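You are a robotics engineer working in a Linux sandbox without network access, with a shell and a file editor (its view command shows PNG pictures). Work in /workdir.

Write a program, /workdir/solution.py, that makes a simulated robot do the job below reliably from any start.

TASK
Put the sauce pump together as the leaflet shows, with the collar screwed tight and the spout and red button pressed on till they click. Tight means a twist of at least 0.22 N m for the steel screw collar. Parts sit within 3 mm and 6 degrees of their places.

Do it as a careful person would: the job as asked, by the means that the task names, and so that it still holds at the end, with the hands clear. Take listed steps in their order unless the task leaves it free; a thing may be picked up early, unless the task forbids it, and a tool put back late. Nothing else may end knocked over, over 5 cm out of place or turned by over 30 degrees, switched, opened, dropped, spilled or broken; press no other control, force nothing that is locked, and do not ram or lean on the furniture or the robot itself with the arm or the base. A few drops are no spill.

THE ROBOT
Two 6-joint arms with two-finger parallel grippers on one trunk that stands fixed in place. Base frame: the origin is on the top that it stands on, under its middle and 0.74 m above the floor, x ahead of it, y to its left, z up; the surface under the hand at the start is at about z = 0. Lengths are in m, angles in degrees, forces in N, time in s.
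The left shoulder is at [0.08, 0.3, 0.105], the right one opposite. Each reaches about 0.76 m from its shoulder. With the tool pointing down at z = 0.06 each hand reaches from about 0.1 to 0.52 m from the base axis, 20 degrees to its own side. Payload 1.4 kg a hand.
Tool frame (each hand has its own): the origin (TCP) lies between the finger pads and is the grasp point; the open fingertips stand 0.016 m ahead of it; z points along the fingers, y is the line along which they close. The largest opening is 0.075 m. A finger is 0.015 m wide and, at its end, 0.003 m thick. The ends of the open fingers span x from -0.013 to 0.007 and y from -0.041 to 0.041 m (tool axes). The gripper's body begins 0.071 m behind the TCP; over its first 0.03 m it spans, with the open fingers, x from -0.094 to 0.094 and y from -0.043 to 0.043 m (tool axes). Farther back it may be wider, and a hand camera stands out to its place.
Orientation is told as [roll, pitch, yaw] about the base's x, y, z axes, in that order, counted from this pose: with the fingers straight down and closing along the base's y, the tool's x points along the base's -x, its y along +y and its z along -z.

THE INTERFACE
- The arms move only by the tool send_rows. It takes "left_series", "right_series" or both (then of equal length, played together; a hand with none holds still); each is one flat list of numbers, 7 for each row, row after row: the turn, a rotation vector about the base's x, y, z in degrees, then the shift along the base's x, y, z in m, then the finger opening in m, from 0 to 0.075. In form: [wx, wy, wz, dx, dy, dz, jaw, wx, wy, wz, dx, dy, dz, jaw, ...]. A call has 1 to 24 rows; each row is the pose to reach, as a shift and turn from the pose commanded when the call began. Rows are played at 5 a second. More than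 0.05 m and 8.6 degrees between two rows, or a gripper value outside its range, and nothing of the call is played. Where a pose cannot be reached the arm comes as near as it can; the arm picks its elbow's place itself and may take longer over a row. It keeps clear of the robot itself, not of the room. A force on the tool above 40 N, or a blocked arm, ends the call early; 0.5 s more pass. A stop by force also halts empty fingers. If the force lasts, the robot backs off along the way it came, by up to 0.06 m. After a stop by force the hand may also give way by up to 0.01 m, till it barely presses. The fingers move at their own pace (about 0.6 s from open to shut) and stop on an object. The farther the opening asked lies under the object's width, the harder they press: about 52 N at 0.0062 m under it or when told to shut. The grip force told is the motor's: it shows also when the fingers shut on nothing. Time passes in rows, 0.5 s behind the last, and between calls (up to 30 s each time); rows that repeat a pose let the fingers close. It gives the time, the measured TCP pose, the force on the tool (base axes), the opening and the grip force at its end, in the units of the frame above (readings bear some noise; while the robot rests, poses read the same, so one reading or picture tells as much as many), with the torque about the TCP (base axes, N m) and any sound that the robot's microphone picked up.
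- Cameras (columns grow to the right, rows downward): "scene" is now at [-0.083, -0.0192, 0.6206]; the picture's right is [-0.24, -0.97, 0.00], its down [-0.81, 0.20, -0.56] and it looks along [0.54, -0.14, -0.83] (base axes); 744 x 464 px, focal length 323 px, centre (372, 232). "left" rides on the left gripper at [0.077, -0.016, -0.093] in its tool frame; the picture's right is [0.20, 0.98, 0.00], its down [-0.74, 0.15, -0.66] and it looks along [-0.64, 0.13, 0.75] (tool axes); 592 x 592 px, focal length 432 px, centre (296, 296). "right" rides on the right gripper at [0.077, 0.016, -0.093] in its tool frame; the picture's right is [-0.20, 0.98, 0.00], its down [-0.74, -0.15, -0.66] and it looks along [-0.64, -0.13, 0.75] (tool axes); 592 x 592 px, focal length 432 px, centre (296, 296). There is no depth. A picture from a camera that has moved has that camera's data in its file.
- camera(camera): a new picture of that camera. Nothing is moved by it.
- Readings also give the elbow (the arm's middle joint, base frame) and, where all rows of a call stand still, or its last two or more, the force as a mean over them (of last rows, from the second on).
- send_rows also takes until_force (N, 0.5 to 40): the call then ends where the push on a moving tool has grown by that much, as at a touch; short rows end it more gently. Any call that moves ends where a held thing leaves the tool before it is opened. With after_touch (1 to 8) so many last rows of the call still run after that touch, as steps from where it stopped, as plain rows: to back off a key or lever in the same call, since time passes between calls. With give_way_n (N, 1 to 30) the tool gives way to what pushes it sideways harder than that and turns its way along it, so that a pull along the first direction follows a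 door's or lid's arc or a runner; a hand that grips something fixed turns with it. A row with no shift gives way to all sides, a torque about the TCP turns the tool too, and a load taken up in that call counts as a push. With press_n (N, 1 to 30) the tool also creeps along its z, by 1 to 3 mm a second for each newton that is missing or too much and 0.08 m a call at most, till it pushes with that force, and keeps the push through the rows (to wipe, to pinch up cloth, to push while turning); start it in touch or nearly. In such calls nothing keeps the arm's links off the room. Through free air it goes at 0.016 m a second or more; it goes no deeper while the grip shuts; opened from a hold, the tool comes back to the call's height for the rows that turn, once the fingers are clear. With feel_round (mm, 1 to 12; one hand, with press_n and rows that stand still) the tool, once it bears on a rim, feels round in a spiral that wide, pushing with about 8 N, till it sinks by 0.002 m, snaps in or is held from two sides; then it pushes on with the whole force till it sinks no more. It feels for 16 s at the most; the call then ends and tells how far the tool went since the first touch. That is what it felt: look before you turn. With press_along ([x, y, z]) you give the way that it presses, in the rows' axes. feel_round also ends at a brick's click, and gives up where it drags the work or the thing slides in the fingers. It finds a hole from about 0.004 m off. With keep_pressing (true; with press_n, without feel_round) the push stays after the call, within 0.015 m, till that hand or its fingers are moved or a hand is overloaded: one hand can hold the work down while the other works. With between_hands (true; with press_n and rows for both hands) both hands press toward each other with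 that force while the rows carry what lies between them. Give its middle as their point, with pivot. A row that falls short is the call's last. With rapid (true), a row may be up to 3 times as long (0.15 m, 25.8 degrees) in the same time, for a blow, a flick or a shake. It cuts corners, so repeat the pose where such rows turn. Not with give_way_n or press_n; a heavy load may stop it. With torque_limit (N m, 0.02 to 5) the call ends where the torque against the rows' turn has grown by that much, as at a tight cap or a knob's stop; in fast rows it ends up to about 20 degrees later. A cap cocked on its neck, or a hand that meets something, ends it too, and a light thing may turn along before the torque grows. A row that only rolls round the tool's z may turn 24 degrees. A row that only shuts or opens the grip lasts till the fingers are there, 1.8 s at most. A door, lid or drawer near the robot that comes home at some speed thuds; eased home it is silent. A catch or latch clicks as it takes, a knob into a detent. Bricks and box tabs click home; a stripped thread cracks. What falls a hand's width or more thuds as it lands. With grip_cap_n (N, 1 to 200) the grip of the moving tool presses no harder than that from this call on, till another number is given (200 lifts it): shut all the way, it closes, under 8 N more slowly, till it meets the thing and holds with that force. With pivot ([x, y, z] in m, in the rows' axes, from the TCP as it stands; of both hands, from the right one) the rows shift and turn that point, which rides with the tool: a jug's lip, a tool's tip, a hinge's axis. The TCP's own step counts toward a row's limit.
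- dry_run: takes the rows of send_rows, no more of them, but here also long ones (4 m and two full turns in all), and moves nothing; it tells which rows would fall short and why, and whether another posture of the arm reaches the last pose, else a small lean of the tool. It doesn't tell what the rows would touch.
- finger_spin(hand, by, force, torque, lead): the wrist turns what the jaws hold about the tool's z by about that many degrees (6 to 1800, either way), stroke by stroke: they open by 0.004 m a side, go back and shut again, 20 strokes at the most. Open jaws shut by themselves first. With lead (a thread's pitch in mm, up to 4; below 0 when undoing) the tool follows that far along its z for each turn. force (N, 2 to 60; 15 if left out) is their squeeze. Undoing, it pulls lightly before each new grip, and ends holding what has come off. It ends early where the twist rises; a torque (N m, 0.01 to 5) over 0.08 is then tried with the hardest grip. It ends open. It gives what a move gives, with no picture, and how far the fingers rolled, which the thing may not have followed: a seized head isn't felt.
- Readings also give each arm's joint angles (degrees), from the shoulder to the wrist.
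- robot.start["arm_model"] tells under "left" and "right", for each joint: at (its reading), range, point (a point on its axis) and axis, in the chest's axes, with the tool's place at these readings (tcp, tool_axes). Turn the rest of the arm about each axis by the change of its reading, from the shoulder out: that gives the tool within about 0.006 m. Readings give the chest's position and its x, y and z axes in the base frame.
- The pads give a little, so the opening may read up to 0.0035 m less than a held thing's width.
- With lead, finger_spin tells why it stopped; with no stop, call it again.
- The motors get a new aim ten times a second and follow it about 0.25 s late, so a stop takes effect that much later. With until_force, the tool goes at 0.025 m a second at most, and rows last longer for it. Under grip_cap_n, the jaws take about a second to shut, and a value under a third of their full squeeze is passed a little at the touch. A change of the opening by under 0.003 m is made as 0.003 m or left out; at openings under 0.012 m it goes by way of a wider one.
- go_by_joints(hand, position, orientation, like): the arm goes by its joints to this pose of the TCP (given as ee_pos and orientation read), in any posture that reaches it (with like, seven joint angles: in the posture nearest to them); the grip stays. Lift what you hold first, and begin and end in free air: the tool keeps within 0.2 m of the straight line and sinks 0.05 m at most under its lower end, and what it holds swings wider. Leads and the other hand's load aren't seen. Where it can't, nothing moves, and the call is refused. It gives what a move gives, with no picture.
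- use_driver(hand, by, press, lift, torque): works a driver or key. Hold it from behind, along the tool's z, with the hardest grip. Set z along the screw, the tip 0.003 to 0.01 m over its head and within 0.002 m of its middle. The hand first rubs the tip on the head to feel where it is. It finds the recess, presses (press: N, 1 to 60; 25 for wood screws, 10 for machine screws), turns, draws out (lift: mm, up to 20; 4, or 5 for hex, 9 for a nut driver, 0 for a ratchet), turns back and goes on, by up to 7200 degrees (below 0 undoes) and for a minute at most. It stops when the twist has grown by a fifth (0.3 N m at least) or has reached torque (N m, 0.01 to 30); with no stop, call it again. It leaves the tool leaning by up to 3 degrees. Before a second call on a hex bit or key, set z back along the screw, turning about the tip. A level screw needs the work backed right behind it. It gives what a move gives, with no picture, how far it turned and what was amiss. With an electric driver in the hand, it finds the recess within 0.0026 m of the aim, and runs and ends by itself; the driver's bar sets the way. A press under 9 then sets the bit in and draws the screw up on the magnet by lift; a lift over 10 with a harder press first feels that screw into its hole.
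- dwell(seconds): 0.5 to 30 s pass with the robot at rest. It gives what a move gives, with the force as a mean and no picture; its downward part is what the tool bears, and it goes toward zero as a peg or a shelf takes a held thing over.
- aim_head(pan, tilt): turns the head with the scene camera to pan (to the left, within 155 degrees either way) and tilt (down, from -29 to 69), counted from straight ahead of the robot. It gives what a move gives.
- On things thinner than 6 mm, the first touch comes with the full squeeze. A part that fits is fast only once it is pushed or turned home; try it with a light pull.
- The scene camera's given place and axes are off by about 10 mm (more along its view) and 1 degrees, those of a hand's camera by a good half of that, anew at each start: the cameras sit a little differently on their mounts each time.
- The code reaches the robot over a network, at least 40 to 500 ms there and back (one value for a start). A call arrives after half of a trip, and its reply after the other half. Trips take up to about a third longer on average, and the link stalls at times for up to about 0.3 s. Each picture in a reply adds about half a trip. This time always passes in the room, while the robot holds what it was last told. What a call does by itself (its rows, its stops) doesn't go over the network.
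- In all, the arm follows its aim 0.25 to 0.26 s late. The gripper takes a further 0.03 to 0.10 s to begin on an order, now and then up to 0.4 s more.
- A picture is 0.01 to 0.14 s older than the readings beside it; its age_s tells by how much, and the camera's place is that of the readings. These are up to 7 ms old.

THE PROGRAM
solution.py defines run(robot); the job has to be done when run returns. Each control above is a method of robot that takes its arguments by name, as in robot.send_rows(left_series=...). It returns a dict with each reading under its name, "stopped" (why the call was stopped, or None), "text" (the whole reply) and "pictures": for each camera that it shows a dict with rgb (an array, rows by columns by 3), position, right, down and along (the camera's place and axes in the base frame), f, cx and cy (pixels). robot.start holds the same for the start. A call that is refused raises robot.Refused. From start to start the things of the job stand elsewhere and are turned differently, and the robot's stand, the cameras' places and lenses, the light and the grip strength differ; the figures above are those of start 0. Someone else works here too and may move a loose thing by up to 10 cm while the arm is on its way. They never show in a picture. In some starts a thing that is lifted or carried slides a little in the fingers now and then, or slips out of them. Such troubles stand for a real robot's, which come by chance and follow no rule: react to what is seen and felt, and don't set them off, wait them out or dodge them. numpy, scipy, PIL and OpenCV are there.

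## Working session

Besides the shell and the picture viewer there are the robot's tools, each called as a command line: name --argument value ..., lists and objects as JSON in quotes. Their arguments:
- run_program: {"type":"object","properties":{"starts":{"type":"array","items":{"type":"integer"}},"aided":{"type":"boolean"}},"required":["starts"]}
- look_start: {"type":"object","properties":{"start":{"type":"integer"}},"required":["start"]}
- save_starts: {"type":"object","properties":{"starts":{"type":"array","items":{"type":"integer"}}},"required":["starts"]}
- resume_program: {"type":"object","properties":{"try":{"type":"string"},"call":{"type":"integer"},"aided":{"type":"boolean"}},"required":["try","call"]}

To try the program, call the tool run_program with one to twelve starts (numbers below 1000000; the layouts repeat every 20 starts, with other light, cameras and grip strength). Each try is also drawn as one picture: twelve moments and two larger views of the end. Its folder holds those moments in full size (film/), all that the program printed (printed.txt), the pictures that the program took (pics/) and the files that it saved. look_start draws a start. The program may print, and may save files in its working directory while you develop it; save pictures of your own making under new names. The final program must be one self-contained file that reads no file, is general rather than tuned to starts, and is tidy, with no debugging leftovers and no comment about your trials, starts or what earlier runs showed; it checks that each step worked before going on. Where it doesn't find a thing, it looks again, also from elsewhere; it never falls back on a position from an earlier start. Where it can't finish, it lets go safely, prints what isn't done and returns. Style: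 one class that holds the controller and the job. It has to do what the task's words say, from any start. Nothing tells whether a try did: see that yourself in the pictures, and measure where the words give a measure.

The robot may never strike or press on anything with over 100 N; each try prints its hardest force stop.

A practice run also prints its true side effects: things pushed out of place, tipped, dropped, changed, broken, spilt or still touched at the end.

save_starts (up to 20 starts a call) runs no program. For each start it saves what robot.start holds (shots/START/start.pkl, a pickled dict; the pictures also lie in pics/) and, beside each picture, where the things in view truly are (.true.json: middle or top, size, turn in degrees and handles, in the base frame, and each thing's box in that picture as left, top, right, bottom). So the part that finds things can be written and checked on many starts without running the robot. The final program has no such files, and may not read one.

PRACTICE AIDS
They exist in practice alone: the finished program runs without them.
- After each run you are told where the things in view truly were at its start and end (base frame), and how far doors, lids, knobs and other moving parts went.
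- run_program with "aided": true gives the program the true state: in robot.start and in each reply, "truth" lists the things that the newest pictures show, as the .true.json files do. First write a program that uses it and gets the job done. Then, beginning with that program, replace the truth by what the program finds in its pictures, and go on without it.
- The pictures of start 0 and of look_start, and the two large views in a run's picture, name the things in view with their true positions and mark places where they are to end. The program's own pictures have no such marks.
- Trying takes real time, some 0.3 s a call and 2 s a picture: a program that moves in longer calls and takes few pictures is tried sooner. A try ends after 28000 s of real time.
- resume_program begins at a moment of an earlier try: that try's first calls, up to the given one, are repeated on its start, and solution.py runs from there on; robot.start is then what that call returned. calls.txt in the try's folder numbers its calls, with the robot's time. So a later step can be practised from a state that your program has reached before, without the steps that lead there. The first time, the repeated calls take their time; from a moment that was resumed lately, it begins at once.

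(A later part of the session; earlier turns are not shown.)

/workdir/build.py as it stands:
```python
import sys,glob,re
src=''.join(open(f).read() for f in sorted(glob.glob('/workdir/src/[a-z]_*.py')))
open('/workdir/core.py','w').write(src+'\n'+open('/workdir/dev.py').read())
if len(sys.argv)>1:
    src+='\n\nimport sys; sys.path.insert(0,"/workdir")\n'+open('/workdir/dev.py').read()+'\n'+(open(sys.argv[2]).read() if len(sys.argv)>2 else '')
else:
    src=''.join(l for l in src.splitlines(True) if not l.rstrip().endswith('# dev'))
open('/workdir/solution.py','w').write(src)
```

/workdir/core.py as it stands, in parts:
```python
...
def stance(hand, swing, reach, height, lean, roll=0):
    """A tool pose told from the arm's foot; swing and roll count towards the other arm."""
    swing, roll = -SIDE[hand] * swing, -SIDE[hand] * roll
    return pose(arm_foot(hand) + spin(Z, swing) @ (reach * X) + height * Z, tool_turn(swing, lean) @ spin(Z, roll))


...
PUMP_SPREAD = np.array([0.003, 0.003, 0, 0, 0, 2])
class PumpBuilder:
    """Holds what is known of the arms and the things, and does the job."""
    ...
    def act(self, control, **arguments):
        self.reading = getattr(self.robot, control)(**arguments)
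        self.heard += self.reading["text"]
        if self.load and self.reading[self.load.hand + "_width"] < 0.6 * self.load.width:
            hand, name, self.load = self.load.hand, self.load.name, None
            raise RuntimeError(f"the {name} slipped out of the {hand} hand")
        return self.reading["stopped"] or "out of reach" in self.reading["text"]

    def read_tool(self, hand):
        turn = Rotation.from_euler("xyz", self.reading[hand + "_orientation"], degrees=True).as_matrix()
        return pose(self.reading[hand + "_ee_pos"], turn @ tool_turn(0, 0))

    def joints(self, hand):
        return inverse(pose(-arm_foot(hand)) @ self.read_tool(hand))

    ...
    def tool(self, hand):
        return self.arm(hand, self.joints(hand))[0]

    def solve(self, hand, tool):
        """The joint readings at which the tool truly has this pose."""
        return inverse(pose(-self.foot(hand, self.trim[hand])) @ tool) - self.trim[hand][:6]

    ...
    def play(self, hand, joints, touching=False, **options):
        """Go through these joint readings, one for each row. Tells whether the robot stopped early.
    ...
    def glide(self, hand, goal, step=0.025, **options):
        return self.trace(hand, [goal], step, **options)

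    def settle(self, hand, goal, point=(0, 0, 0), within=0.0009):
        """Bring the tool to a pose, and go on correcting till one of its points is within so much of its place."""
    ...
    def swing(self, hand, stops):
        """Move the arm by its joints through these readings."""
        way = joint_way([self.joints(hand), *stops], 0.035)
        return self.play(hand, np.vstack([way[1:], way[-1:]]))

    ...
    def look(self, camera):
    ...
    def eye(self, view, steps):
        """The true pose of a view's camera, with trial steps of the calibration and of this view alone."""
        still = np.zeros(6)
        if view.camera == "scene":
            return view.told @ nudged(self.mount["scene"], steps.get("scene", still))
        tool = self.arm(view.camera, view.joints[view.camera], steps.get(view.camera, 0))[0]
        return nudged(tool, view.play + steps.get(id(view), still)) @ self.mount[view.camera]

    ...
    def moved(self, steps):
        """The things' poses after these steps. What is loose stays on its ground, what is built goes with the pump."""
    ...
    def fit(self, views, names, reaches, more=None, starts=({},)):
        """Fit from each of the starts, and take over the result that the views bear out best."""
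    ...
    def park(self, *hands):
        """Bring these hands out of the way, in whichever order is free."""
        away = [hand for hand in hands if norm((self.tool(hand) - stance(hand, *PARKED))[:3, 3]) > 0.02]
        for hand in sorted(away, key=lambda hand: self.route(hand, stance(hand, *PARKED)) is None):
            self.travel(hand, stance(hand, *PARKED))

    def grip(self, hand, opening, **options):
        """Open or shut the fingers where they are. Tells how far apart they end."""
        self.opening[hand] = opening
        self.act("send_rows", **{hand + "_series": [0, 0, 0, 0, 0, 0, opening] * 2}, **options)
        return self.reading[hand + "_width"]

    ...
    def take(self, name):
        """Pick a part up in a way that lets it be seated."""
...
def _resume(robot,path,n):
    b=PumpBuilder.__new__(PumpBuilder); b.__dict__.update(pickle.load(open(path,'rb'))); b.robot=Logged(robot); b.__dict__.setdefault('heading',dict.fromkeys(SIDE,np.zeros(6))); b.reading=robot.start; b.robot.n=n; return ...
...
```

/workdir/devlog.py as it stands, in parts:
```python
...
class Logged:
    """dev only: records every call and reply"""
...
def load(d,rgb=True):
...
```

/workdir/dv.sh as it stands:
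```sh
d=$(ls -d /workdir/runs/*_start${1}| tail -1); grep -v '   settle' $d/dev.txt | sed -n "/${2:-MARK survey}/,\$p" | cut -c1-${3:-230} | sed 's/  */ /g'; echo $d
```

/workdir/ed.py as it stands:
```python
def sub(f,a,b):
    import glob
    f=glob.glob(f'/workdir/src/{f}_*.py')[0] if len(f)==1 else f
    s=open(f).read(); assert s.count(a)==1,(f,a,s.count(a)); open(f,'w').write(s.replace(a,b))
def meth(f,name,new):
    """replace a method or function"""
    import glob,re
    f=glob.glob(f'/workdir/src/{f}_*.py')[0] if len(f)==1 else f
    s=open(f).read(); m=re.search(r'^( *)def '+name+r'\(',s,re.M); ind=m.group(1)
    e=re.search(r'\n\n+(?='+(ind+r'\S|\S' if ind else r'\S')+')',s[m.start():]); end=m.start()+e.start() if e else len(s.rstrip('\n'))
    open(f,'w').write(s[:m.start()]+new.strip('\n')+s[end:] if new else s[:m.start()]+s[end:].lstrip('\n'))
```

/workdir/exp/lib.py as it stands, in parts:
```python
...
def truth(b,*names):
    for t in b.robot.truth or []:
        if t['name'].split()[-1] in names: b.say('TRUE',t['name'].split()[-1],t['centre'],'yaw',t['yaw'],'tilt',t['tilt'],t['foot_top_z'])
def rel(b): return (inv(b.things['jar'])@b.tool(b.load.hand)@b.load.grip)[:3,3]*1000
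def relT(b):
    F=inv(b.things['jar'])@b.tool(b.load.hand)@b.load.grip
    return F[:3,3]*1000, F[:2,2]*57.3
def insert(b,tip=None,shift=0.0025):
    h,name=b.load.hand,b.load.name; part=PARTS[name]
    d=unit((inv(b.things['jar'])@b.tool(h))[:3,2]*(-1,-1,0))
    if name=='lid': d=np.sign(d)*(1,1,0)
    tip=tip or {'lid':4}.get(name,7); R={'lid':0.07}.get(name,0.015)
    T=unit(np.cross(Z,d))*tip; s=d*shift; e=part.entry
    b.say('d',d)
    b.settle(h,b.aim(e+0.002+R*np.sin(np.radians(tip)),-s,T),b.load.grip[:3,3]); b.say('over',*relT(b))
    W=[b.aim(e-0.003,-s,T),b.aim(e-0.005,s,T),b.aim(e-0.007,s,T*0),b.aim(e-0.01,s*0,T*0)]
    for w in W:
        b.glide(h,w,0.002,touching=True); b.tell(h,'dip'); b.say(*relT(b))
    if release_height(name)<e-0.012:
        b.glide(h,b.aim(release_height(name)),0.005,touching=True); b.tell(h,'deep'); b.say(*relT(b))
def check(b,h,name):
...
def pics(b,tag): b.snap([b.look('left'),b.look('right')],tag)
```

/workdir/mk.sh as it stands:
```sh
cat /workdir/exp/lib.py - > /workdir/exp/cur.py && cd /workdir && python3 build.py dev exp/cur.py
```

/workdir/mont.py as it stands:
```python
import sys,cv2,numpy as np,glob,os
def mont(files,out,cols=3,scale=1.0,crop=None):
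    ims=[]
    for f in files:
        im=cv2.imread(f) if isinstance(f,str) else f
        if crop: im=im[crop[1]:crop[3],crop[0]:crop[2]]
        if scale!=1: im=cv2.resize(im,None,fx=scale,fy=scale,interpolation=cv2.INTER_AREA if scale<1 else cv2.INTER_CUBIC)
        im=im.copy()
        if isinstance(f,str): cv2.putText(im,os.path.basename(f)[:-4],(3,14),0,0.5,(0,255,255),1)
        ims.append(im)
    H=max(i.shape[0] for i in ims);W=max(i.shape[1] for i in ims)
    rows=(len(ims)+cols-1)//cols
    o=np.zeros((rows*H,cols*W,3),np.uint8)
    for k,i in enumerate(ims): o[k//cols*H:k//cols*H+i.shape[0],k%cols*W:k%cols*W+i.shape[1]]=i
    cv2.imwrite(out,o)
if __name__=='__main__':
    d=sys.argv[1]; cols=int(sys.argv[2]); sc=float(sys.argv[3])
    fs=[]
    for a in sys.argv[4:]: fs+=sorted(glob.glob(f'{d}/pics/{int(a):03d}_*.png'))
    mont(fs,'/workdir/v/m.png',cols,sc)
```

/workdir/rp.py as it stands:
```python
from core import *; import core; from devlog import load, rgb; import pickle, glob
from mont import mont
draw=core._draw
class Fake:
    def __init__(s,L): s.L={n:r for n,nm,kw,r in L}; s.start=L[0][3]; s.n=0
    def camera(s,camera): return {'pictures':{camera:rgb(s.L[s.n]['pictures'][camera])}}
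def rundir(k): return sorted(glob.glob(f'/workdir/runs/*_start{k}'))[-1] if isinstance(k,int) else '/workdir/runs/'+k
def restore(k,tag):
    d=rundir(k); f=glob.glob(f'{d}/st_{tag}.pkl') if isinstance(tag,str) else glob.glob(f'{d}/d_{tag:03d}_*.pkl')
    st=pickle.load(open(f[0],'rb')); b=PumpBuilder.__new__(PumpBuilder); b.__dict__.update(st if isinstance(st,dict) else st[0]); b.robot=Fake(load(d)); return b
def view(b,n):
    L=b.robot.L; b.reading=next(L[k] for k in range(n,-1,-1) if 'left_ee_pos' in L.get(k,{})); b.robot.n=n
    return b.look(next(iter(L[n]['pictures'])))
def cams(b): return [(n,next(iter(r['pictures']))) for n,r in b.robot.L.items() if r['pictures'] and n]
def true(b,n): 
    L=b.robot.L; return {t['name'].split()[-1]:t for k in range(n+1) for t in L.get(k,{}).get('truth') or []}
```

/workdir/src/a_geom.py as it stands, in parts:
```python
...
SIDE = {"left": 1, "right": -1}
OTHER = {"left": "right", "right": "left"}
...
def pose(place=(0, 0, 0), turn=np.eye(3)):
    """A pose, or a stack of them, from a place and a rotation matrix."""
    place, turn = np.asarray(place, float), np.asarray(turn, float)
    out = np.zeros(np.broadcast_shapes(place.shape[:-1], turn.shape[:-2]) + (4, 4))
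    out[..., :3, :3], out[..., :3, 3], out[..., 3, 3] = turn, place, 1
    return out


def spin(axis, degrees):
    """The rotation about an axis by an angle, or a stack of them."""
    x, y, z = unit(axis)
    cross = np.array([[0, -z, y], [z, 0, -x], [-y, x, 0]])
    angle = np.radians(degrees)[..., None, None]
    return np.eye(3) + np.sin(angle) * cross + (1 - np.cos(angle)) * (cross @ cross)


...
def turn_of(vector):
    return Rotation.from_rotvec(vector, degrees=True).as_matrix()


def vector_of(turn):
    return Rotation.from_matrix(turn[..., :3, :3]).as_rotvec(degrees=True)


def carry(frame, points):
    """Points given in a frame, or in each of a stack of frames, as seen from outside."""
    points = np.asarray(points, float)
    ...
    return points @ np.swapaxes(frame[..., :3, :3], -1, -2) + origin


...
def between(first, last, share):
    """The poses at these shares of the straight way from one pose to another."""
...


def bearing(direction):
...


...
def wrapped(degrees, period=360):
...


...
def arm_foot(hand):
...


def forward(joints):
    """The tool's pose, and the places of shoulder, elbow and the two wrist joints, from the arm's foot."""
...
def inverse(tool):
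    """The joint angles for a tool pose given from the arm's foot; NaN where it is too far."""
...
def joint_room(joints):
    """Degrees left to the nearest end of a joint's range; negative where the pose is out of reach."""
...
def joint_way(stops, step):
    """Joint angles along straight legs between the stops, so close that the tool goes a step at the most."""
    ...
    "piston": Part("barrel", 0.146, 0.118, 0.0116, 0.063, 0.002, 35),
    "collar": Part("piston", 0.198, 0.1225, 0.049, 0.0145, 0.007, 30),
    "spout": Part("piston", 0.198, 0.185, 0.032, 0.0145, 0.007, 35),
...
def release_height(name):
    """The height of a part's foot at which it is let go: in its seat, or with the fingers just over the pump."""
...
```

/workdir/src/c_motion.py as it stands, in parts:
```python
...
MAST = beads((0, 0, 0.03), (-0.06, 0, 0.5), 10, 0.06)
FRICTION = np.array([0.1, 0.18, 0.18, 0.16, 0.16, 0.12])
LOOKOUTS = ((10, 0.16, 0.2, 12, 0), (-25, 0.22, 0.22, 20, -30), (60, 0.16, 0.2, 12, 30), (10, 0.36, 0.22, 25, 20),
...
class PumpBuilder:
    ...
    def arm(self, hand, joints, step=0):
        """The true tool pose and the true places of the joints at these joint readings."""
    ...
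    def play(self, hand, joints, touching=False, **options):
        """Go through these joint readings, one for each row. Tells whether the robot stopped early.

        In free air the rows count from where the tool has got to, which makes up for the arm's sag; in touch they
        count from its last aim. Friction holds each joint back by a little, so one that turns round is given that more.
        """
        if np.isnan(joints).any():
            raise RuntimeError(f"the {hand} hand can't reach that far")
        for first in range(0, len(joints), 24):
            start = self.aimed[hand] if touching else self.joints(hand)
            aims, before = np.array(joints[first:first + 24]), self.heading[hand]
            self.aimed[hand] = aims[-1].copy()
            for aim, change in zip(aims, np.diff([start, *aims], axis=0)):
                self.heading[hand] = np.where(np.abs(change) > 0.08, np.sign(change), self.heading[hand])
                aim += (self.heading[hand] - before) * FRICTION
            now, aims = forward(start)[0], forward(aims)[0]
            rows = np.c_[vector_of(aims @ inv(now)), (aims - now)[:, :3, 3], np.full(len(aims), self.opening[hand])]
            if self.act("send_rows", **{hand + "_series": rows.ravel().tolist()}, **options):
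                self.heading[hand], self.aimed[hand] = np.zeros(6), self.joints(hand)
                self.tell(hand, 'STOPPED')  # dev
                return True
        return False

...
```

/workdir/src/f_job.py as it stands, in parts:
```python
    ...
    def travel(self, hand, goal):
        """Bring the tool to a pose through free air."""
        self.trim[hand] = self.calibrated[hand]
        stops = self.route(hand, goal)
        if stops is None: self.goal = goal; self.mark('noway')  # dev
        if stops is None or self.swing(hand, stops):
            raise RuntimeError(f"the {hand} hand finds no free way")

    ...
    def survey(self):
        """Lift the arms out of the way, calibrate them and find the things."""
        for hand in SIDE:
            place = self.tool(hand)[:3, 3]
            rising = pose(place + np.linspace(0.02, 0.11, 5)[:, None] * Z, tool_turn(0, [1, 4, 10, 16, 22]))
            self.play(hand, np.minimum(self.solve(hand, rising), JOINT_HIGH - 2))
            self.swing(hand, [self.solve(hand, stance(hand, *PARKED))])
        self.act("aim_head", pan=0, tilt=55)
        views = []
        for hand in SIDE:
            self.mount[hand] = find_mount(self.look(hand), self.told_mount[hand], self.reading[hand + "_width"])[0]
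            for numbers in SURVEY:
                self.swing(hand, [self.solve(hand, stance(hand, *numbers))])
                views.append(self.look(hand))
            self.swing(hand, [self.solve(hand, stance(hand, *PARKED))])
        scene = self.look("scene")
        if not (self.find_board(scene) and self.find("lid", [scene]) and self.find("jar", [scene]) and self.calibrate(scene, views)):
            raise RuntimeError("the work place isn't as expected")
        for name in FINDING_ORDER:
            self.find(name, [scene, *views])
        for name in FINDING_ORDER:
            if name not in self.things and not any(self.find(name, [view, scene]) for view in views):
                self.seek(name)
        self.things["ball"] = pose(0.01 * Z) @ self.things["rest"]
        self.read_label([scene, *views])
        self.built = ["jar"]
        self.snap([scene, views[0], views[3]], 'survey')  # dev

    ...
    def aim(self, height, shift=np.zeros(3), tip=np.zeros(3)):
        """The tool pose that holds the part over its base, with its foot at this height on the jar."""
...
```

```bash
cd /workdir && cat >> exp/lib.py <<'E'
def about(b,centre,T,angles): return pose(centre,spin(Z,np.asarray(angles,float)))@pose(-centre)@T
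E
sh mk.sh <<'E'
def run(robot):
    b=_resume(robot,'/workdir/runs/020_start14/st_c2.pkl',250)
    h=b.load.hand; o=OTHER[h]; hold=inv(b.load.grip); C=b.tool(h)@b.load.grip; b.load=None
    yaw0=bearing(C[:3,0]); z=C[2,3]; start=0
    def T(a,z): return pose((*C[:2,3],z),spin(Z,yaw0+a))@hold
    b.say('room',[(a,round(joint_room(b.solve(h,T(a,z))))) for a in range(-90,91,15)])
    for k in range(8):
        A=np.arange(start,-41,-8)
        W=b.solve(h,np.array([T(a,z) for a in [*A[1:],A[-1],A[-1]]]))
        st=b.play(h,W,True,press_n=6,press_along=[0,0,-1],torque_limit=0.5); b.tell(h,'turn')
        N=b.tool(h)@inv(hold); z=N[2,3]; a=wrapped(bearing(N[:3,0])-yaw0); b.say('at',round(a),(N[:3,3]-C[:3,3])*1000)
        v=b.look(o); truth(b,'collar','jar'); b.mark(f's{k}')
        if st: break
        b.grip(h,0.066); b.tell(h,'open')
        start=40
        b.play(h,b.solve(h,np.array([T(x,z) for x in [*np.arange(a+8,start,8),start,start]]))); b.settle(h,T(start,z))
        b.grip(h,0); b.tell(h,'shut')
    pics(b,'end')
E
```

```text
(no output)
```

resume_program --try "020_start14" --call 250 --aided true

```text
start 14: the program crashed; ended at 338 s after 4 calls; force stops 0; side effects: none; picture: runs/021_start14/film.png
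truly, at the start (base frame, m): steel pump jar middle [0.223, -0.048, 0.068], turned -89.0 degrees; black pump lid middle [0.345, 0.122, 0.029], turned -89.0 degrees; white pump barrel middle [0.287, 0.227, 0.065], turned -168.0 degrees; steel valve ball middle [0.225, 0.104, 0.03], turned -89.0 degrees; steel spring middle [0.22, 0.164, 0.04], turned 73.0 degrees; blue piston middle [0.329, -0.241, 0.052], turned -111.0 degrees; steel screw collar middle [0.381, -0.312, 0.025], turned -135.0 degrees; black pump spout middle [0.185, -0.338, 0.029], turned -130.0 degrees; red push button middle [0.191, -0.152, 0.02], turned -68.0 degrees; ball rest middle [0.225, 0.104, 0.018], turned -89.0 degrees; green prep board middle [0.304, -0.045, 0.006], turned -89.0 degrees; sauce pump leaflet middle [0.559, 0.024, 0.133], turned -89.0 degrees
truly, at the end (base frame, m): steel pump jar middle [0.223, -0.048, 0.068], turned -90.0 degrees; black pump lid middle [0.224, -0.047, 0.133], turned -89.0 degrees; blue piston middle [0.224, -0.047, 0.17], turned -70.0 degrees; steel screw collar middle [0.224, -0.047, 0.159], turned -120.0 degrees; black pump spout middle [0.185, -0.338, 0.029], turned -130.0 degrees; red push button middle [0.191, -0.152, 0.02], turned -68.0 degrees; green prep board middle [0.304, -0.045, 0.006], turned -89.0 degrees; ball rest middle [0.226, 0.103, 0.017], turned -91.0 degrees; sauce pump leaflet middle [0.559, 0.024, 0.133], turned -89.0 degrees
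Traceback (most recent call last):
  File "solution.py", line 1475, in run
    b.play(h,b.solve(h,np.array([T(x,z) for x in [*np.arange(a+8,start,8),start,start]]))); b.settle(h,T(start,z))
    ~~~~~~^^^^^^^^^^^^^^^^^^^^^^^^^^^^^^^^^^^^^^^^^^^^^^^^^^^^^^^^^^^^^^^^^^^^^^^^^^^^^^^^
  File "solution.py", line 836, in play
    if self.act("send_rows", **{hand + "_series": rows.ravel().tolist()}, **options):
       ~~~~~~~~^^^^^^^^^^^^^^^^^^^^^^^^^^^^^^^^^^^^^^^^^^^^^^^^^^^^^^^^^^^^^^^^^^^^^
  File "solution.py", line 785, in act
    self.reading = getattr(self.robot, control)(**arguments)
                   ~~~~~~~~~~~~~~~~~~~~~~~~~~~~^^^^^^^^^^^^^
  File "/workdir/devlog.py", line 14, in call
    r=getattr(s._r,name)(**kw); s._put(name,kw,r); s.truth=r.get('truth',s.truth); return r
Refused: row 1 steps farther than a row can; nothing moved
```

```bash
cd /workdir && sh dv.sh 14 room 330
```

```text
[250 335s] room [(-90, -12), (-75, -1), (-60, 11), (-45, 21), (-30, 29), (-15, 34), (0, 36), (15, 36), (30, 32), (45, 25), (60, 16), (75, 5), (90, -7)]
[251 337s] turn tcp [222.7 -48.1 167.1] F [-3.6 -0.3 9. ] T [-60. -10. 2.] w 48.1 g 58 | 
[251 337s] at -37 [ 1. 1.1 -0.5]
[252 337s] TRUE jar [0.223, -0.048, 0.068] yaw -90.0 tilt 0 [0.012, 0.124]
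[252 337s] TRUE collar [0.224, -0.048, 0.159] yaw -120.0 tilt 1 [0.146, 0.172]
[252 337s] MARK s0
[253 338s] open tcp [223.3 -49. 153.6] F [-0.6 -0.1 1.5] T [-1. -2. -2.] w 66.2 g 0 | 
/workdir/runs/021_start14
```

```bash
cd /workdir && export OMP_NUM_THREADS=1 OPENBLAS_NUM_THREADS=1 && cat > t_x.py <<'E'
from rp import *
np.set_printoptions(precision=2)
def jac(q):
    T=forward(q)[0]; D=forward(q+np.eye(6)*1e-3)[0]
    return np.c_[(D-T)[:,:3,3]/np.radians(1e-3),vector_of(D@inv(T))/1e-3]
def q(b,r,h): b.reading=r; return b.joints(h)
b=restore(14,'s0')
def W(r,h): return np.r_[r.get(h+'_mean force',r[h+'_contact_force']),r[h+'_wrist_torque']]
L=b.robot.L; h='right'
print(L[251]['text'])
q1,q2=q(b,L[251],h),q(b,L[253],h); tau=jac(q1)@(W(L[251],h)-W(L[253],h)); print(q1,'dq',q1-q2,'tau',tau,tau/(q1-q2))
for run,h,n0,ns in (('019_start14','right',211,(216,)),('020_start14','right',240,(247,248)),('018_start14','left',59,(60,)),('018_start14','left',104,(105,))):
    LL=load(rundir(run),False); R={n:r for n,_,_,r in LL}; K={n:kw for n,_,kw,_ in LL}
    b.reading=R[n0]; cmd=b.read_tool(h)
    for n in range(n0+1,max(ns)+1):
        if h+'_series' in K[n]:
            row=np.array(K[n][h+'_series'][-7:]); cmd=pose(cmd[:3,3]+row[3:6],turn_of(row[:3])@cmd[:3,:3])
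        if n in ns:
            q1=q(b,R[n],h); c=inverse(pose(-arm_foot(h))@cmd); tau=jac(q1)@W(R[n],h); print(run,n,'dq',q1-c,'tau',tau,tau/(q1-c))
E
python3 t_x.py
```

```text
t: 336.7
left_ee_pos: [0.1496, 0.089, 0.266]
left_orientation: [2.7, -45.1, -63.9]
left_contact_force: [-0.3, 0.6, 0.3]
left_mean force: [-0.55, -0.31, 0.1]
left_wrist_torque: [0.0, 0.01, 0.02]
left_width: 0.0751
left_grasp_force: 0.2
left_joint angles: [72.0, -31.8, 0.0, 102.5, 64.8, 98.4, 5.7]
left_elbow: [0.0231, 0.4132, 0.329]
right_ee_pos: [0.2297, -0.0562, 0.1631]
right_orientation: [-2.7, -36.0, 17.4]
right_contact_force: [-4.3, -0.4, 7.2]
right_mean force: [-3.59, -0.35, 9.04]
right_wrist_torque: [-0.6, -0.1, 0.02]
right_width: 0.0481
right_grasp_force: 57.8
right_joint angles: [65.1, -9.7, 0.0, 107.5, 58.1, 117.8, 42.5]
right_elbow: [0.05, -0.3221, 0.365]
right joints allow a turn about the tool's z of: [70.0, -80.0]
chest position: [-0.0003, -0.0001, 0.1051]
chest axes: [[1.0, 0.0, 0.0001], [0.0, 1.0, 0.0], [-0.0001, 0.0, 1.0]]
head pan, tilt: [0.0, 55.0]
[ 65.06  -9.68  17.58  58.05 -27.76  42.51] dq [ 0.14 -1.63 -1.07  0.25  0.35 -1.69] tau [ 0.73 -1.64 -1.6   0.33 -0.24 -0.37] [ 5.09  1.01  1.5   1.32 -0.69  0.22]
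019_start14 216 dq [ 0.41 -2.1  -1.15  0.37 -0.57  0.12] tau [ 0.01 -2.31 -2.41 -0.16 -0.01  0.01] [ 0.03  1.1   2.1  -0.42  0.02  0.04]
020_start14 247 dq [-0.25 -0.24  0.17 -0.04  0.26 -0.24] tau [ 0.24 -0.19 -0.46 -0.23  0.1   0.02] [-0.94  0.78 -2.78  5.92  0.4  -0.08]
020_start14 248 dq [-0.21 -0.65 -0.1   0.14  0.3  -0.34] tau [ 0.15 -0.32 -0.68 -0.18 -0.06 -0.06] [-0.72  0.49  6.86 -1.29 -0.21  0.17]
018_start14 60 dq [-0.08 -0.01 -0.71  0.74  0.03 -0.08] tau [ 0.05 -0.95 -0.98 -0.22  0.21  0.08] [-0.62 81.91  1.37 -0.29  7.15 -1.09]
018_start14 105 dq [-0.22 -0.04 -0.33  0.27  0.43 -0.15] tau [ 0.67 -0.54 -1.2  -0.73  0.31  0.17] [-3.06 15.37  3.65 -2.7   0.73 -1.15]
```

```bash
cd /workdir && export OMP_NUM_THREADS=1 OPENBLAS_NUM_THREADS=1 && cat > t_x.py <<'E'
from rp import *
np.set_printoptions(precision=2)
def jac(q):
    T=forward(q)[0]; D=forward(q+np.eye(6)*1e-3)[0]
    return np.c_[(D-T)[:,:3,3]/np.radians(1e-3),vector_of(D@inv(T))/1e-3]
b=restore(14,'s0')
def W(r,h): return np.r_[r.get(h+'_mean force',r[h+'_contact_force']),r[h+'_wrist_torque']]
for run in sorted(glob.glob('runs/0[01]*')):
    try: LL=load(run,False)
    except Exception: continue
    D=[]
    for h in SIDE:
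        prev=None
        for n,nm,kw,r in LL:
            if h+'_ee_pos' not in r: continue
            b.reading=r; q=b.joints(h); tau=jac(q)@W(r,h) if not np.isnan(q).any() else None
            if nm=='send_rows' and h+'_series' in kw and prev is not None and len(kw)==1 and not r['stopped'] and tau is not None:
                row=np.array(kw[h+'_series'][-7:])
                if norm(row[3:6])<0.008 and norm(row[:3])<2 and abs(r[h+'_width']-prev[2])<0.001:
                    T=forward(prev[0])[0]; dc=inverse(pose(T[:3,3]+row[3:6],turn_of(row[:3])@T[:3,:3]))-prev[0]
                    D.append((dc-(q-prev[0]),tau-prev[1]))
            if tau is not None: prev=q,tau,r[h+'_width']
    if len(D)>15:
        D=np.array(D); e,t=D[:,0],D[:,1]
        print(run,len(D),'K',-(e*t).sum(0)/(e*e).sum(0),'r',np.array([np.corrcoef(e[:,i],t[:,i])[0,1] for i in range(6)]))
E
python3 t_x.py
```

```text
runs/003_start10 34 K [-0.44 -0.02  0.47 -0.55  0.24  0.02] r [ 0.14  0.   -0.28  0.3  -0.15 -0.05]
runs/003_start14 34 K [ 0.28 -0.13  0.65 -0.7  -0.17  0.09] r [-0.1   0.07 -0.35  0.27  0.08 -0.21]
runs/003_start18 34 K [ 0.22 -0.33  0.45 -0.74  0.05  0.05] r [-0.07  0.17 -0.23  0.29 -0.03 -0.13]
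runs/009_start14 31 K [ 0.43 -0.4   0.93 -0.62 -0.1   0.03] r [-0.35  0.39 -0.49  0.4   0.28 -0.14]
runs/009_start2 28 K [ 0.63 -0.28  0.54 -0.37 -0.14  0.03] r [-0.45  0.35 -0.37  0.35  0.38 -0.11]
runs/010_start10 17 K [-1.15 -0.12  0.58 -0.54  0.01  0.04] r [ 0.29  0.17 -0.52  0.43 -0.02 -0.14]
runs/012_start14 20 K [-0.   -0.15  0.83 -0.22 -0.02 -0.02] r [ 0.    0.11 -0.64  0.21  0.05  0.11]
runs/018_start14 60 K [-0.32 -0.23  0.49 -0.11  0.12 -0.02] r [ 0.12  0.16 -0.23  0.08 -0.18  0.05]
runs/019_start14 21 K [-0.03  0.    0.68 -0.34 -0.02 -0.02] r [ 0.02  0.02 -0.49  0.43  0.05  0.19]
```

```bash
cd /workdir && sh mk.sh <<'E'
def run(robot):
    b=PumpBuilder(Logged(robot))
    for h in SIDE:
        b.opening[h]=0.02
        for lean,roll in ((35,0),(15,50)):
            T=stance(h,-20,0.27,0.06,lean,roll)
            b.swing(h,[b.solve(h,pose(0.06*Z)@T)])
            b.glide(h,pose(-0.07*Z)@T,0.01,until_force=3); b.glide(h,pose(0.004*Z)@b.tool(h)); T=b.tool(h); b.aimed[h]=b.joints(h)
            side=T[:3,1]*(1,1,0)
            for dz,dy in ((0.008,0),(0.02,0),(0.032,0),(0.032,0.012),(0.032,-0.012),(0.02,0),(-0.01,0)):
                b.glide(h,pose(-dz*Z+dy*side)@T,0.006,touching=True); b.act('dwell',seconds=0.5)
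                b.say('DATA',h,*b.joints(h).round(3),*b.aimed[h].round(3),*b.reading.get(h+'_mean force',b.reading[h+'_contact_force']),*b.reading[h+'_wrist_torque'])
            b.glide(h,pose(0.08*Z)@T)
E
```

```text
(no output)
```

run_program --starts '[10,12]'

```text
start 10: the program ran to its end; ended at 106 s after 72 calls; force stops 4, the hardest at 54 N; side effects: none; picture: runs/022_start10/film.png
truly, at the start (base frame, m): steel pump jar middle [0.31, -0.01, 0.068], turned -90.0 degrees; black pump lid middle [0.424, 0.192, 0.029], turned -107.0 degrees; white pump barrel middle [0.448, 0.306, 0.065], turned 61.0 degrees; steel valve ball middle [0.265, 0.14, 0.03], turned -90.0 degrees; steel spring middle [0.214, 0.07, 0.04], turned 158.0 degrees; blue piston middle [0.455, 0.041, 0.052], turned 158.0 degrees; steel screw collar middle [0.375, -0.233, 0.025], turned 19.0 degrees; black pump spout middle [0.319, -0.377, 0.029], turned -26.0 degrees; red push button middle [0.224, -0.137, 0.02], turned -34.0 degrees; ball rest middle [0.265, 0.14, 0.018], turned -90.0 degrees; green prep board middle [0.34, -0.01, 0.006], turned -90.0 degrees; sauce pump leaflet middle [0.61, -0.01, 0.133], turned -90.0 degrees
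truly, at the end (base frame, m): steel pump jar middle [0.316, -0.011, 0.068], turned -89.0 degrees; black pump lid middle [0.427, 0.192, 0.029], turned -106.0 degrees; white pump barrel middle [0.449, 0.307, 0.065], turned 62.0 degrees; steel valve ball middle [0.269, 0.138, 0.03], turned -89.0 degrees; steel spring middle [0.219, 0.067, 0.04], turned 159.0 degrees; blue piston middle [0.46, 0.042, 0.052], turned 159.0 degrees; steel screw collar middle [0.385, -0.233, 0.025], turned 20.0 degrees; black pump spout middle [0.319, -0.362, 0.029], turned -59.0 degrees; red push button middle [0.232, -0.14, 0.02], turned -33.0 degrees; ball rest middle [0.269, 0.138, 0.018], turned -89.0 degrees; green prep board middle [0.346, -0.011, 0.006], turned -89.0 degrees

start 12: the program ran to its end; ended at 117 s after 72 calls; force stops 1, the hardest at 45 N; side effects: none; picture: runs/022_start12/film.png
truly, at the start (base frame, m): steel pump jar middle [0.219, -0.047, 0.068], turned -162.0 degrees; black pump lid middle [0.393, 0.083, 0.029], turned -87.0 degrees; white pump barrel middle [0.343, 0.293, 0.065], turned -53.0 degrees; steel valve ball middle [0.213, 0.076, 0.03], turned -88.0 degrees; steel spring middle [0.258, 0.157, 0.04], turned -154.0 degrees; blue piston middle [0.395, -0.014, 0.052], turned -44.0 degrees; steel screw collar middle [0.322, -0.369, 0.025], turned 108.0 degrees; red push button middle [0.422, -0.328, 0.02], turned -53.0 degrees; green prep board middle [0.293, -0.071, 0.006], turned -88.0 degrees; sauce pump leaflet middle [0.56, -0.06, 0.133], turned -90.0 degrees; ball rest middle [0.213, 0.076, 0.018], turned -88.0 degrees
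truly, at the end (base frame, m): steel pump jar middle [0.219, -0.047, 0.068], turned -162.0 degrees; black pump lid middle [0.393, 0.083, 0.029], turned -87.0 degrees; white pump barrel middle [0.343, 0.293, 0.065], turned -53.0 degrees; steel valve ball middle [0.213, 0.076, 0.03], turned -88.0 degrees; steel spring middle [0.258, 0.157, 0.04], turned -154.0 degrees; blue piston middle [0.395, -0.014, 0.052], turned -44.0 degrees; steel screw collar middle [0.329, -0.358, 0.025], turned 110.0 degrees; black pump spout middle [0.178, -0.421, 0.029], turned -83.0 degrees; red push button middle [0.422, -0.328, 0.02], turned -53.0 degrees; ball rest middle [0.213, 0.076, 0.018], turned -88.0 degrees; green prep board middle [0.293, -0.071, 0.006], turned -88.0 degrees; sauce pump leaflet middle [0.56, -0.06, 0.133], turned -90.0 degrees
```

```bash
cd /workdir && export OMP_NUM_THREADS=1 OPENBLAS_NUM_THREADS=1 && cat > t_x.py <<'E'
from rp import *
np.set_printoptions(precision=2)
def jac(q):
    T=forward(q)[0]; D=forward(q+np.eye(6)*1e-3)[0]
    return np.c_[(D-T)[:,:3,3]/np.radians(1e-3),vector_of(D@inv(T))/1e-3]
for k in (10,12):
    R=np.array([[float(x) for x in l.split()[4:]] for l in open(rundir(k)+'/dev.txt') if 'DATA' in l])
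    e=R[:,:6]-R[:,6:12]; t=np.array([jac(r[:6])@r[12:] for r in R])
    for i in range(14 if k==10 else 0): print(e[i],t[i],R[i,12:])
    for s in (slice(0,14),slice(14,28)):
        print(k,'K',np.array([1/np.polyfit(t[s,i],e[s,i],1)[0] for i in range(6)]),np.array([np.corrcoef(e[s,i],t[s,i])[0,1] for i in range(6)]))
E
python3 t_x.py
```

```text
[ 0.05 -0.87 -0.38  0.75  0.07  0.04] [-0.03 -1.71 -1.41  0.02  0.02 -0.02] [-3.32 -1.52  8.32  0.03  0.07  0.05]
[-0.04 -2.8  -1.82  4.02  0.16  0.05] [ 0.1  -4.29 -3.11  0.41  0.12  0.05] [-10.56  -3.46  21.87   0.     0.19   0.  ]
[ 0.02 -0.05  0.08 -0.13 -0.01  0.01] [-0.   -0.8  -0.45  0.22  0.07 -0.  ] [-2.49 -1.11  4.42  0.06  0.08  0.05]
[ 0.01  0.06 -0.04 -0.02  0.09  0.01] [-0.12 -0.78 -0.44  0.29 -0.05  0.  ] [-2.46 -1.4   4.67  0.02  0.13  0.  ]
[-0.01  0.03 -0.02 -0.01  0.   -0.01] [-0.01 -1.06 -0.69  0.3  -0.01  0.02] [-3.23 -1.09  6.1  -0.06  0.08 -0.03]
[ 0.07  0.03 -0.02 -0.01 -0.14  0.06] [ 0.09 -0.88 -0.66  0.21  0.04  0.01] [-2.49 -0.47  5.05 -0.06  0.06 -0.01]
[-0.05  1.    0.47 -2.27 -0.13  0.04] [ 0.04  0.05  0.11  0.08  0.01 -0.05] [-0.22 -0.1   0.01 -0.03  0.02  0.05]
[ 0.24 -0.71 -0.55  1.   -0.33  0.13] [ 0.1  -1.02 -0.78  0.18 -0.06  0.  ] [-1.19 -0.09  4.74  0.01  0.07  0.01]
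[ 0.35 -2.13 -2.04  3.85 -0.57  0.2 ] [ 0.39 -3.62 -3.09  0.4  -0.19  0.01] [-3.15  0.39 16.68 -0.01  0.3   0.  ]
[ 0.82 -3.68 -3.26  6.51 -1.37  0.47] [ 0.82 -6.   -4.93  0.74 -0.29  0.05] [-6.25  1.03 27.63 -0.02  0.41 -0.02]
[ 0.6  -3.74 -2.87  4.35 -3.34 -0.27] [ 0.44 -5.12 -4.46  0.44 -0.57 -0.11] [-4.6  -0.08 23.83 -0.04  0.38  0.03]
[ 1.16 -4.15 -2.5   7.52  0.22  1.4 ] [ 1.4  -5.46 -3.2   1.81  0.31  0.34] [-10.88   1.79  26.76   0.01   0.4   -0.04]
[ 0.36 -2.08 -2.11  3.94 -0.52  0.32] [ 0.37 -3.41 -3.09  0.23 -0.15  0.01] [-2.36  0.69 15.5   0.01  0.3  -0.02]
[ 0.35  0.11  0.04 -0.34 -0.56  0.19] [ 0.14  0.06  0.02 -0.05  0.1   0.01] [-0.04  0.48 -0.39  0.02 -0.01  0.01]
10 K [1.18 1.27 1.35 0.2  0.25 0.27] [0.96 0.98 0.99 0.77 0.88 0.94]
10 K [1.43 1.47 1.45 0.23 0.28 0.19] [0.85 0.97 0.98 0.79 0.87 0.95]
12 K [1.55 1.36 1.31 0.21 0.3  0.24] [0.86 0.98 0.98 0.76 0.87 0.87]
12 K [1.44 1.43 1.28 0.2  0.27 0.29] [0.87 0.98 0.97 0.96 0.91 0.82]
```

```bash
cd /workdir && python3 - <<'E'
from ed import *
sub('c','''        for first in range(0, len(joints), 24):
            start =''','''        joints = joint_way([self.aimed[hand] if touching else self.joints(hand), *joints, joints[-1]], 0.036)[1:]
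        for first in range(0, len(joints), 24):
            start =''')
meth('c','trace','''
    def line(self, hand, tools, step):
        """Joint readings about a step apart that take the tool along straight lines through these poses."""
        way = [tools[0]]
        for goal in tools[1:]:
            count = 1 + int(max(norm((goal - way[-1])[:3, 3]) / step, norm(vector_of(goal @ inv(way[-1]))) / 7))
            way.extend(between(way[-1], goal, np.arange(1, count + 1) / count))
        return self.solve(hand, np.array(way[1:]))
''')
meth('c','glide','''
    def glide(self, hand, goal, step=0.025):
        """Move the tool in a straight line through free air."""
        return self.play(hand, self.line(hand, [self.tool(hand), goal], step))

    def press(self, hand, joints, point, forces=0, **options):
        """Go through these joint readings in touch, with one of the tool's points bearing straight down.

        The joints are springs, so each one's aim is set beyond its place by its share of the force.
        """
        places = carry(self.arm(hand, joints[:, None] + np.eye(7)[:, 1:] / 1000)[0], point)
        levers = np.degrees(places[:, :1, 2] - places[:, 1:, 2]) * 1000
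        return self.play(hand, joints + levers * np.reshape(forces, (-1, 1)) / STIFFNESS, True, **options)
''')
meth('c','swing','')
sub('c','FRICTION = ','STIFFNESS = np.radians([80, 80, 80, 10, 10, 10])  # N m for each degree\nFRICTION = ')
import re
s=open('src/f_job.py').read().replace('self.swing(','self.play('); open('src/f_job.py','w').write(s)
s=open('exp/lib.py').read()
s=s.replace('''    for w in W:
        b.glide(h,w,0.002,touching=True); b.tell(h,'dip'); b.say(*relT(b))
''','''    P=b.load.grip[:3,3]
    b.press(h,b.line(h,[b.tool(h),*W],0.002),P); b.tell(h,'dip'); b.say(*relT(b))
''').replace("b.glide(h,b.aim(release_height(name)),0.005,touching=True)","b.press(h,b.line(h,[W[-1],b.aim(release_height(name))],0.005),P)")
open('exp/lib.py','w').write(s)
E
tail -5 src/c_motion.py
sh mk.sh <<'E'
def run(robot):
    b=_resume(robot,'/workdir/runs/020_start14/st_c2.pkl',250)
    h=b.load.hand; o=OTHER[h]; hold=inv(b.load.grip); P=b.load.grip[:3,3]; C=b.tool(h)@b.load.grip; b.load=None
    yaw0=bearing(C[:3,0]); z=C[2,3]; start=0
    def T(a,z): return pose((*C[:2,3],z),spin(Z,yaw0+a))@hold
    for k in range(12):
        A=np.linspace(start,-50,16)
        W=b.solve(h,np.array([T(a,z) for a in A]))
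        st=b.press(h,W,P,np.minimum(np.arange(16)*3,6)); b.tell(h,'turn')
        N=b.tool(h)@inv(hold); z=N[2,3]; a=wrapped(bearing(N[:3,0])-yaw0); b.say('at',round(a,1),(N[:3,3]-C[:3,3])*1000,N[:2,2]*57)
        v=b.look(o); truth(b,'collar','jar'); b.mark(f's{k}')
        if b.reading[h+'_wrist_torque'][2]>0.25: break
        b.press(h,b.solve(h,T(a,z)[None]),P)
        b.grip(h,0.064); b.tell(h,'open')
        start=50
        b.play(h,b.solve(h,np.array([T(x,z) for x in np.linspace(a,start,16)]))); b.settle(h,T(start,z))
        b.grip(h,0); b.tell(h,'shut')
    pics(b,'end')
E
```

```text
            miss = carry(goal - self.tool(hand), point)
            self.say('   settle', miss * 1000)  # dev
            if norm(miss * (1, 1, 0.5)) < within:
                break
```

resume_program --try "020_start14" --call 250 --aided true

```text
start 14: the program ran to its end; ended at 490 s after 89 calls; force stops 0; side effects: pump collar is still touched; picture: runs/023_start14/film.png
truly, at the start (base frame, m): steel pump jar middle [0.223, -0.048, 0.068], turned -89.0 degrees; black pump lid middle [0.345, 0.122, 0.029], turned -89.0 degrees; white pump barrel middle [0.287, 0.227, 0.065], turned -168.0 degrees; steel valve ball middle [0.225, 0.104, 0.03], turned -89.0 degrees; steel spring middle [0.22, 0.164, 0.04], turned 73.0 degrees; blue piston middle [0.329, -0.241, 0.052], turned -111.0 degrees; steel screw collar middle [0.381, -0.312, 0.025], turned -135.0 degrees; black pump spout middle [0.185, -0.338, 0.029], turned -130.0 degrees; red push button middle [0.191, -0.152, 0.02], turned -68.0 degrees; ball rest middle [0.225, 0.104, 0.018], turned -89.0 degrees; green prep board middle [0.304, -0.045, 0.006], turned -89.0 degrees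; sauce pump leaflet middle [0.559, 0.024, 0.133], turned -89.0 degrees
truly, at the end (base frame, m): steel pump jar middle [0.22, -0.05, 0.068], turned -128.0 degrees; black pump lid middle [0.22, -0.05, 0.133], turned -131.0 degrees; blue piston middle [0.219, -0.05, 0.17], turned -110.0 degrees; steel screw collar middle [0.22, -0.05, 0.15], turned -138.0 degrees; black pump spout middle [0.185, -0.338, 0.029], turned -130.0 degrees; red push button middle [0.191, -0.152, 0.02], turned -68.0 degrees; green prep board middle [0.304, -0.044, 0.006], turned -89.0 degrees; ball rest middle [0.226, 0.103, 0.017], turned -91.0 degrees; sauce pump leaflet middle [0.559, 0.024, 0.133], turned -89.0 degrees
```

```bash
cd /workdir && sh dv.sh 14 turn 330 | grep -v MARK
```

```text
[251 339s] turn tcp [220.9 -48.4 166.8] F [-0.4 -1.4 4.5] T [ 22. -23. 3.] w 48.1 g 58 | 
[251 339s] at -49.2 [-1.2 -0. -0.8] [-0.2 0.4]
[252 339s] TRUE jar [0.223, -0.048, 0.068] yaw -89.0 tilt 0 [0.012, 0.124]
[252 339s] TRUE collar [0.224, -0.049, 0.159] yaw -133.0 tilt 0 [0.146, 0.172]
[254 341s] open tcp [221.3 -48.1 167.3] F [ 0.5 0.8 -0.1] T [-3. 5. -1.] w 64.0 g 0 | 
[259 349s] shut tcp [224.9 -50. 167.1] F [0. 0.2 0.4] T [-8. 1. 2.] w 47.5 g 58 | 
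[260 353s] turn tcp [222.1 -48.1 167.9] F [ 0.3 -1.5 4.3] T [16. 3. 9.] w 47.5 g 58 | 
[260 353s] at -49.9 [0.1 0.2 0.3] [-0.3 0.4]
[261 353s] TRUE jar [0.223, -0.048, 0.068] yaw -89.0 tilt 0 [0.012, 0.124]
[261 353s] TRUE collar [0.223, -0.049, 0.158] yaw 127.0 tilt 0 [0.145, 0.171]
[263 356s] open tcp [222.6 -47.7 168.2] F [-0.1 -0.5 -0.7] T [ 3. 0. -1.] w 63.7 g 0 | 
[268 364s] shut tcp [224.2 -50. 168.5] F [-0.3 -0.5 -0.2] T [ 9. -7. 2.] w 48.1 g 58 | 
[269 368s] turn tcp [221.2 -48.2 168.7] F [ 0.2 -3.7 3.8] T [ 25. -14. 8.] w 48.1 g 58 | 
[269 368s] at -49.7 [-0.9 0.2 1.1] [-0.2 0.2]
[270 368s] TRUE jar [0.223, -0.048, 0.068] yaw -89.0 tilt 0 [0.012, 0.124]
[270 368s] TRUE collar [0.223, -0.049, 0.157] yaw 28.0 tilt 0 [0.144, 0.17]
[272 371s] open tcp [221.4 -47.4 169.6] F [-0.3 -0.8 -1. ] T [ 5. -1. 1.] w 64.0 g 0 | 
[275 377s] shut tcp [224.6 -50.1 168.5] F [ 0.6 -0.3 0.8] T [ 9. -1. 1.] w 47.8 g 58 | 
[276 382s] turn tcp [220.9 -47.2 169.2] F [-0.3 -2. 6.2] T [17. 0. 3.] w 47.8 g 58 | 
[276 382s] at -49.6 [-1.5 1.3 1.6] [0.5 0.1]
[277 382s] TRUE jar [0.223, -0.048, 0.068] yaw -89.0 tilt 0 [0.012, 0.124]
[277 382s] TRUE collar [0.223, -0.048, 0.156] yaw -72.0 tilt 0 [0.143, 0.169]
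[279 384s] open tcp [222.4 -47.4 169.7] F [-0.1 0.5 -0.2] T [-3. 1. 2.] w 64.0 g 0 | 
[282 390s] shut tcp [224.7 -50.1 168.9] F [ 0.8 -0.1 0.4] T [-4. 11. 6.] w 47.8 g 58 | 
[283 395s] turn tcp [219.7 -47.4 169.6] F [-1.1 -1. 7.4] T [ 6. -6. 11.] w 47.8 g 57 | 
[283 395s] at -49.6 [-2.6 1. 2. ] [0.5 0.3]
[284 395s] TRUE jar [0.223, -0.048, 0.068] yaw -89.0 tilt 0 [0.012, 0.124]
[284 395s] TRUE collar [0.223, -0.048, 0.155] yaw -171.0 tilt 0 [0.142, 0.168]
[286 397s] open tcp [221.8 -47. 170.2] F [-0.1 0.2 0.1] T [ 4. -1. -2.] w 63.7 g 0 | 
[289 404s] shut tcp [225.1 -50.3 170.1] F [-0. -0.3 0.5] T [ 7. -7. 0.] w 48.1 g 58 | 
[290 408s] turn tcp [221.7 -47.8 170.1] F [-0.8 -0.7 6.7] T [ -3. -17. 7.] w 48.1 g 58 | 
[290 408s] at -49.1 [-0.6 0.7 2.4] [ 0.5 -0.1]
[291 408s] TRUE jar [0.223, -0.048, 0.068] yaw -89.0 tilt 0 [0.012, 0.124]
[291 408s] TRUE collar [0.223, -0.048, 0.154] yaw 89.0 tilt 0 [0.141, 0.167]
[293 411s] open tcp [222.4 -47.7 170.9] F [-0.2 1.1 0.2] T [-3. 4. -1.] w 64.0 g 0 | 
[298 419s] shut tcp [225.1 -49.8 171.3] F [ 0. -0.4 0.2] T [ 2. -12. 1.] w 47.5 g 58 | 
[299 424s] turn tcp [221.8 -47.9 171.8] F [-0.4 -1. 7.1] T [ 6. -15. 7.] w 47.5 g 58 | 
[299 424s] at -49.7 [-0.5 0.4 4.2] [0.3 0.5]
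[300 424s] TRUE jar [0.223, -0.048, 0.068] yaw -89.0 tilt 0 [0.012, 0.124]
[300 424s] TRUE collar [0.224, -0.048, 0.154] yaw -10.0 tilt 0 [0.141, 0.167]
[302 426s] open tcp [221.8 -47.5 172.5] F [ 0.2 -0.4 -1. ] T [0. 1. 2.] w 64.5 g 0 | 
[305 432s] shut tcp [225. -50.2 172. ] F [ 0.2 -0.4 0.3] T [-6. 7. -1.] w 48.1 g 58 | 
[306 436s] turn tcp [220.1 -47.1 172.5] F [ 0.5 -0.4 4.6] T [ 3. 8. -1.] w 48.1 g 58 | 
[306 436s] at -49.0 [-2.2 1.4 4.9] [0.3 0. ]
[307 436s] TRUE jar [0.223, -0.048, 0.068] yaw -89.0 tilt 0 [0.012, 0.124]
[307 436s] TRUE collar [0.223, -0.048, 0.153] yaw -109.0 tilt 0 [0.14, 0.166]
[309 438s] open tcp [222.5 -47.7 173. ] F [-0.1 0.6 -0.7] T [ 2. 6. -2.] w 64.0 g 0 | 
[312 445s] shut tcp [225.1 -49.9 173.2] F [0.2 0.3 0.7] T [-2. 2. 4.] w 47.8 g 58 | 
[313 449s] turn tcp [220.9 -46.9 174. ] F [-0.8 -0.9 5.1] T [10. -3. 1.] w 47.8 g 58 | 
[313 449s] at -49.7 [-1.3 1.6 6.4] [0.4 0.1]
[314 449s] TRUE jar [0.223, -0.048, 0.068] yaw -89.0 tilt 0 [0.012, 0.124]
[314 449s] TRUE collar [0.224, -0.047, 0.152] yaw 152.0 tilt 0 [0.139, 0.165]
[316 452s] open tcp [220.8 -47.2 174.5] F [ 0.1 -0.1 -0.5] T [-1. 2. -1.] w 63.7 g 0 | 
[320 459s] shut tcp [224.5 -50.9 174.3] F [0.3 0.6 0.9] T [-10. 10. -2.] w 47.8 g 58 | 
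[321 463s] turn tcp [219.5 -47.6 175. ] F [-0.5 -1.3 6.2] T [-1. 0. -2.] w 47.8 g 58 | 
[321 463s] at -49.1 [-2.8 0.9 7.3] [0.5 0.2]
[322 463s] TRUE jar [0.223, -0.048, 0.068] yaw -89.0 tilt 0 [0.012, 0.124]
[322 463s] TRUE collar [0.222, -0.048, 0.151] yaw 53.0 tilt 0 [0.138, 0.164]
[324 465s] open tcp [221.2 -47.3 175.7] F [-0.3 0.3 -0.3] T [-1. -1. -2.] w 63.7 g 0 | 
[328 472s] shut tcp [224.7 -50.7 174.2] F [-0. -0.4 0.5] T [ 5. -15. -1.] w 47.8 g 58 | 
[329 476s] turn tcp [219.5 -47.2 174.6] F [ 0.1 -1.7 4.8] T [20. -7. 7.] w 47.8 g 58 | 
[329 476s] at -49.3 [-2.9 1.4 7. ] [ 0.7 -0.1]
[330 476s] TRUE jar [0.223, -0.048, 0.068] yaw -89.0 tilt 0 [0.012, 0.124]
[330 476s] TRUE collar [0.223, -0.048, 0.15] yaw -46.0 tilt 0 [0.137, 0.163]
[332 479s] open tcp [220.1 -47.3 175.8] F [0.3 1. 0.5] T [ 5. 5. -1.] w 64.0 g 0 | 
[335 485s] shut tcp [225.1 -50.7 174.1] F [-0.7 -1.1 -0.1] T [ 9. -5. 0.] w 47.3 g 58 | 
[336 490s] turn tcp [218.5 -49.9 174.1] F [ 0.3 -1.2 5.2] T [-4. -3. 50.] w 47.5 g 58 | 
[336 490s] at -46.2 [-4.1 -1.8 6.4] [1.1 1.6]
[337 490s] TRUE jar [0.22, -0.05, 0.068] yaw -128.0 tilt 0 [0.012, 0.124]
[337 490s] TRUE collar [0.22, -0.05, 0.15] yaw -138.0 tilt 0 [0.137, 0.163]
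/workdir/runs/023_start14
```

```bash
cd /workdir && tail -3 runs/023_start14/calls.txt | cut -c1-150; sed -i 's/0.198, 0.1225, 0.049/0.198, 0.125, 0.049/' src/a_geom.py; sh mk.sh <<'E'
def run(robot):
    b=_resume(robot,'/workdir/runs/023_start14/st_s11.pkl',339)
    h='right'
    b.press(h,b.joints(h)[None],np.zeros(3)); b.grip(h,0.07); b.glide(h,b.tool(h)@pose(-0.07*Z))
    b.things['collar']=pose((*b.things['barrel'][:2,3],0.137)); b.built.append('collar')
    b.things=b.moved({'pump':np.array([-0.003,-0.002,0,0,0,-40])})
    b.park(*SIDE); v=b.look('scene'); b.fit([v],b.built,(5,3,3),{'pump':PUMP_SPREAD})
    name='spout'
    take(b,name); h=b.load.hand; truth(b,name,'piston','jar'); b.mark(name+'_over'); P=b.load.grip[:3,3]
    b.settle(h,b.aim(0.2),P); b.say('over',*relT(b)); pics(b,'s1'); truth(b,name,'piston'); b.mark('s1')
    b.press(h,b.line(h,[b.tool(h),b.aim(0.194)],0.002),P); b.tell(h,'dip'); b.say(*relT(b))
    for f in (2,5,8):
        b.press(h,b.solve(h,b.aim(rel(b)[2]/1000)[None]),P,f); b.tell(h,f'press {f}'); b.say(*relT(b))
    pics(b,'s2'); truth(b,name,'piston'); b.mark('s2')
E
```

```text
337 489.7 s camera
338 489.8 s camera
339 490.0 s camera
```

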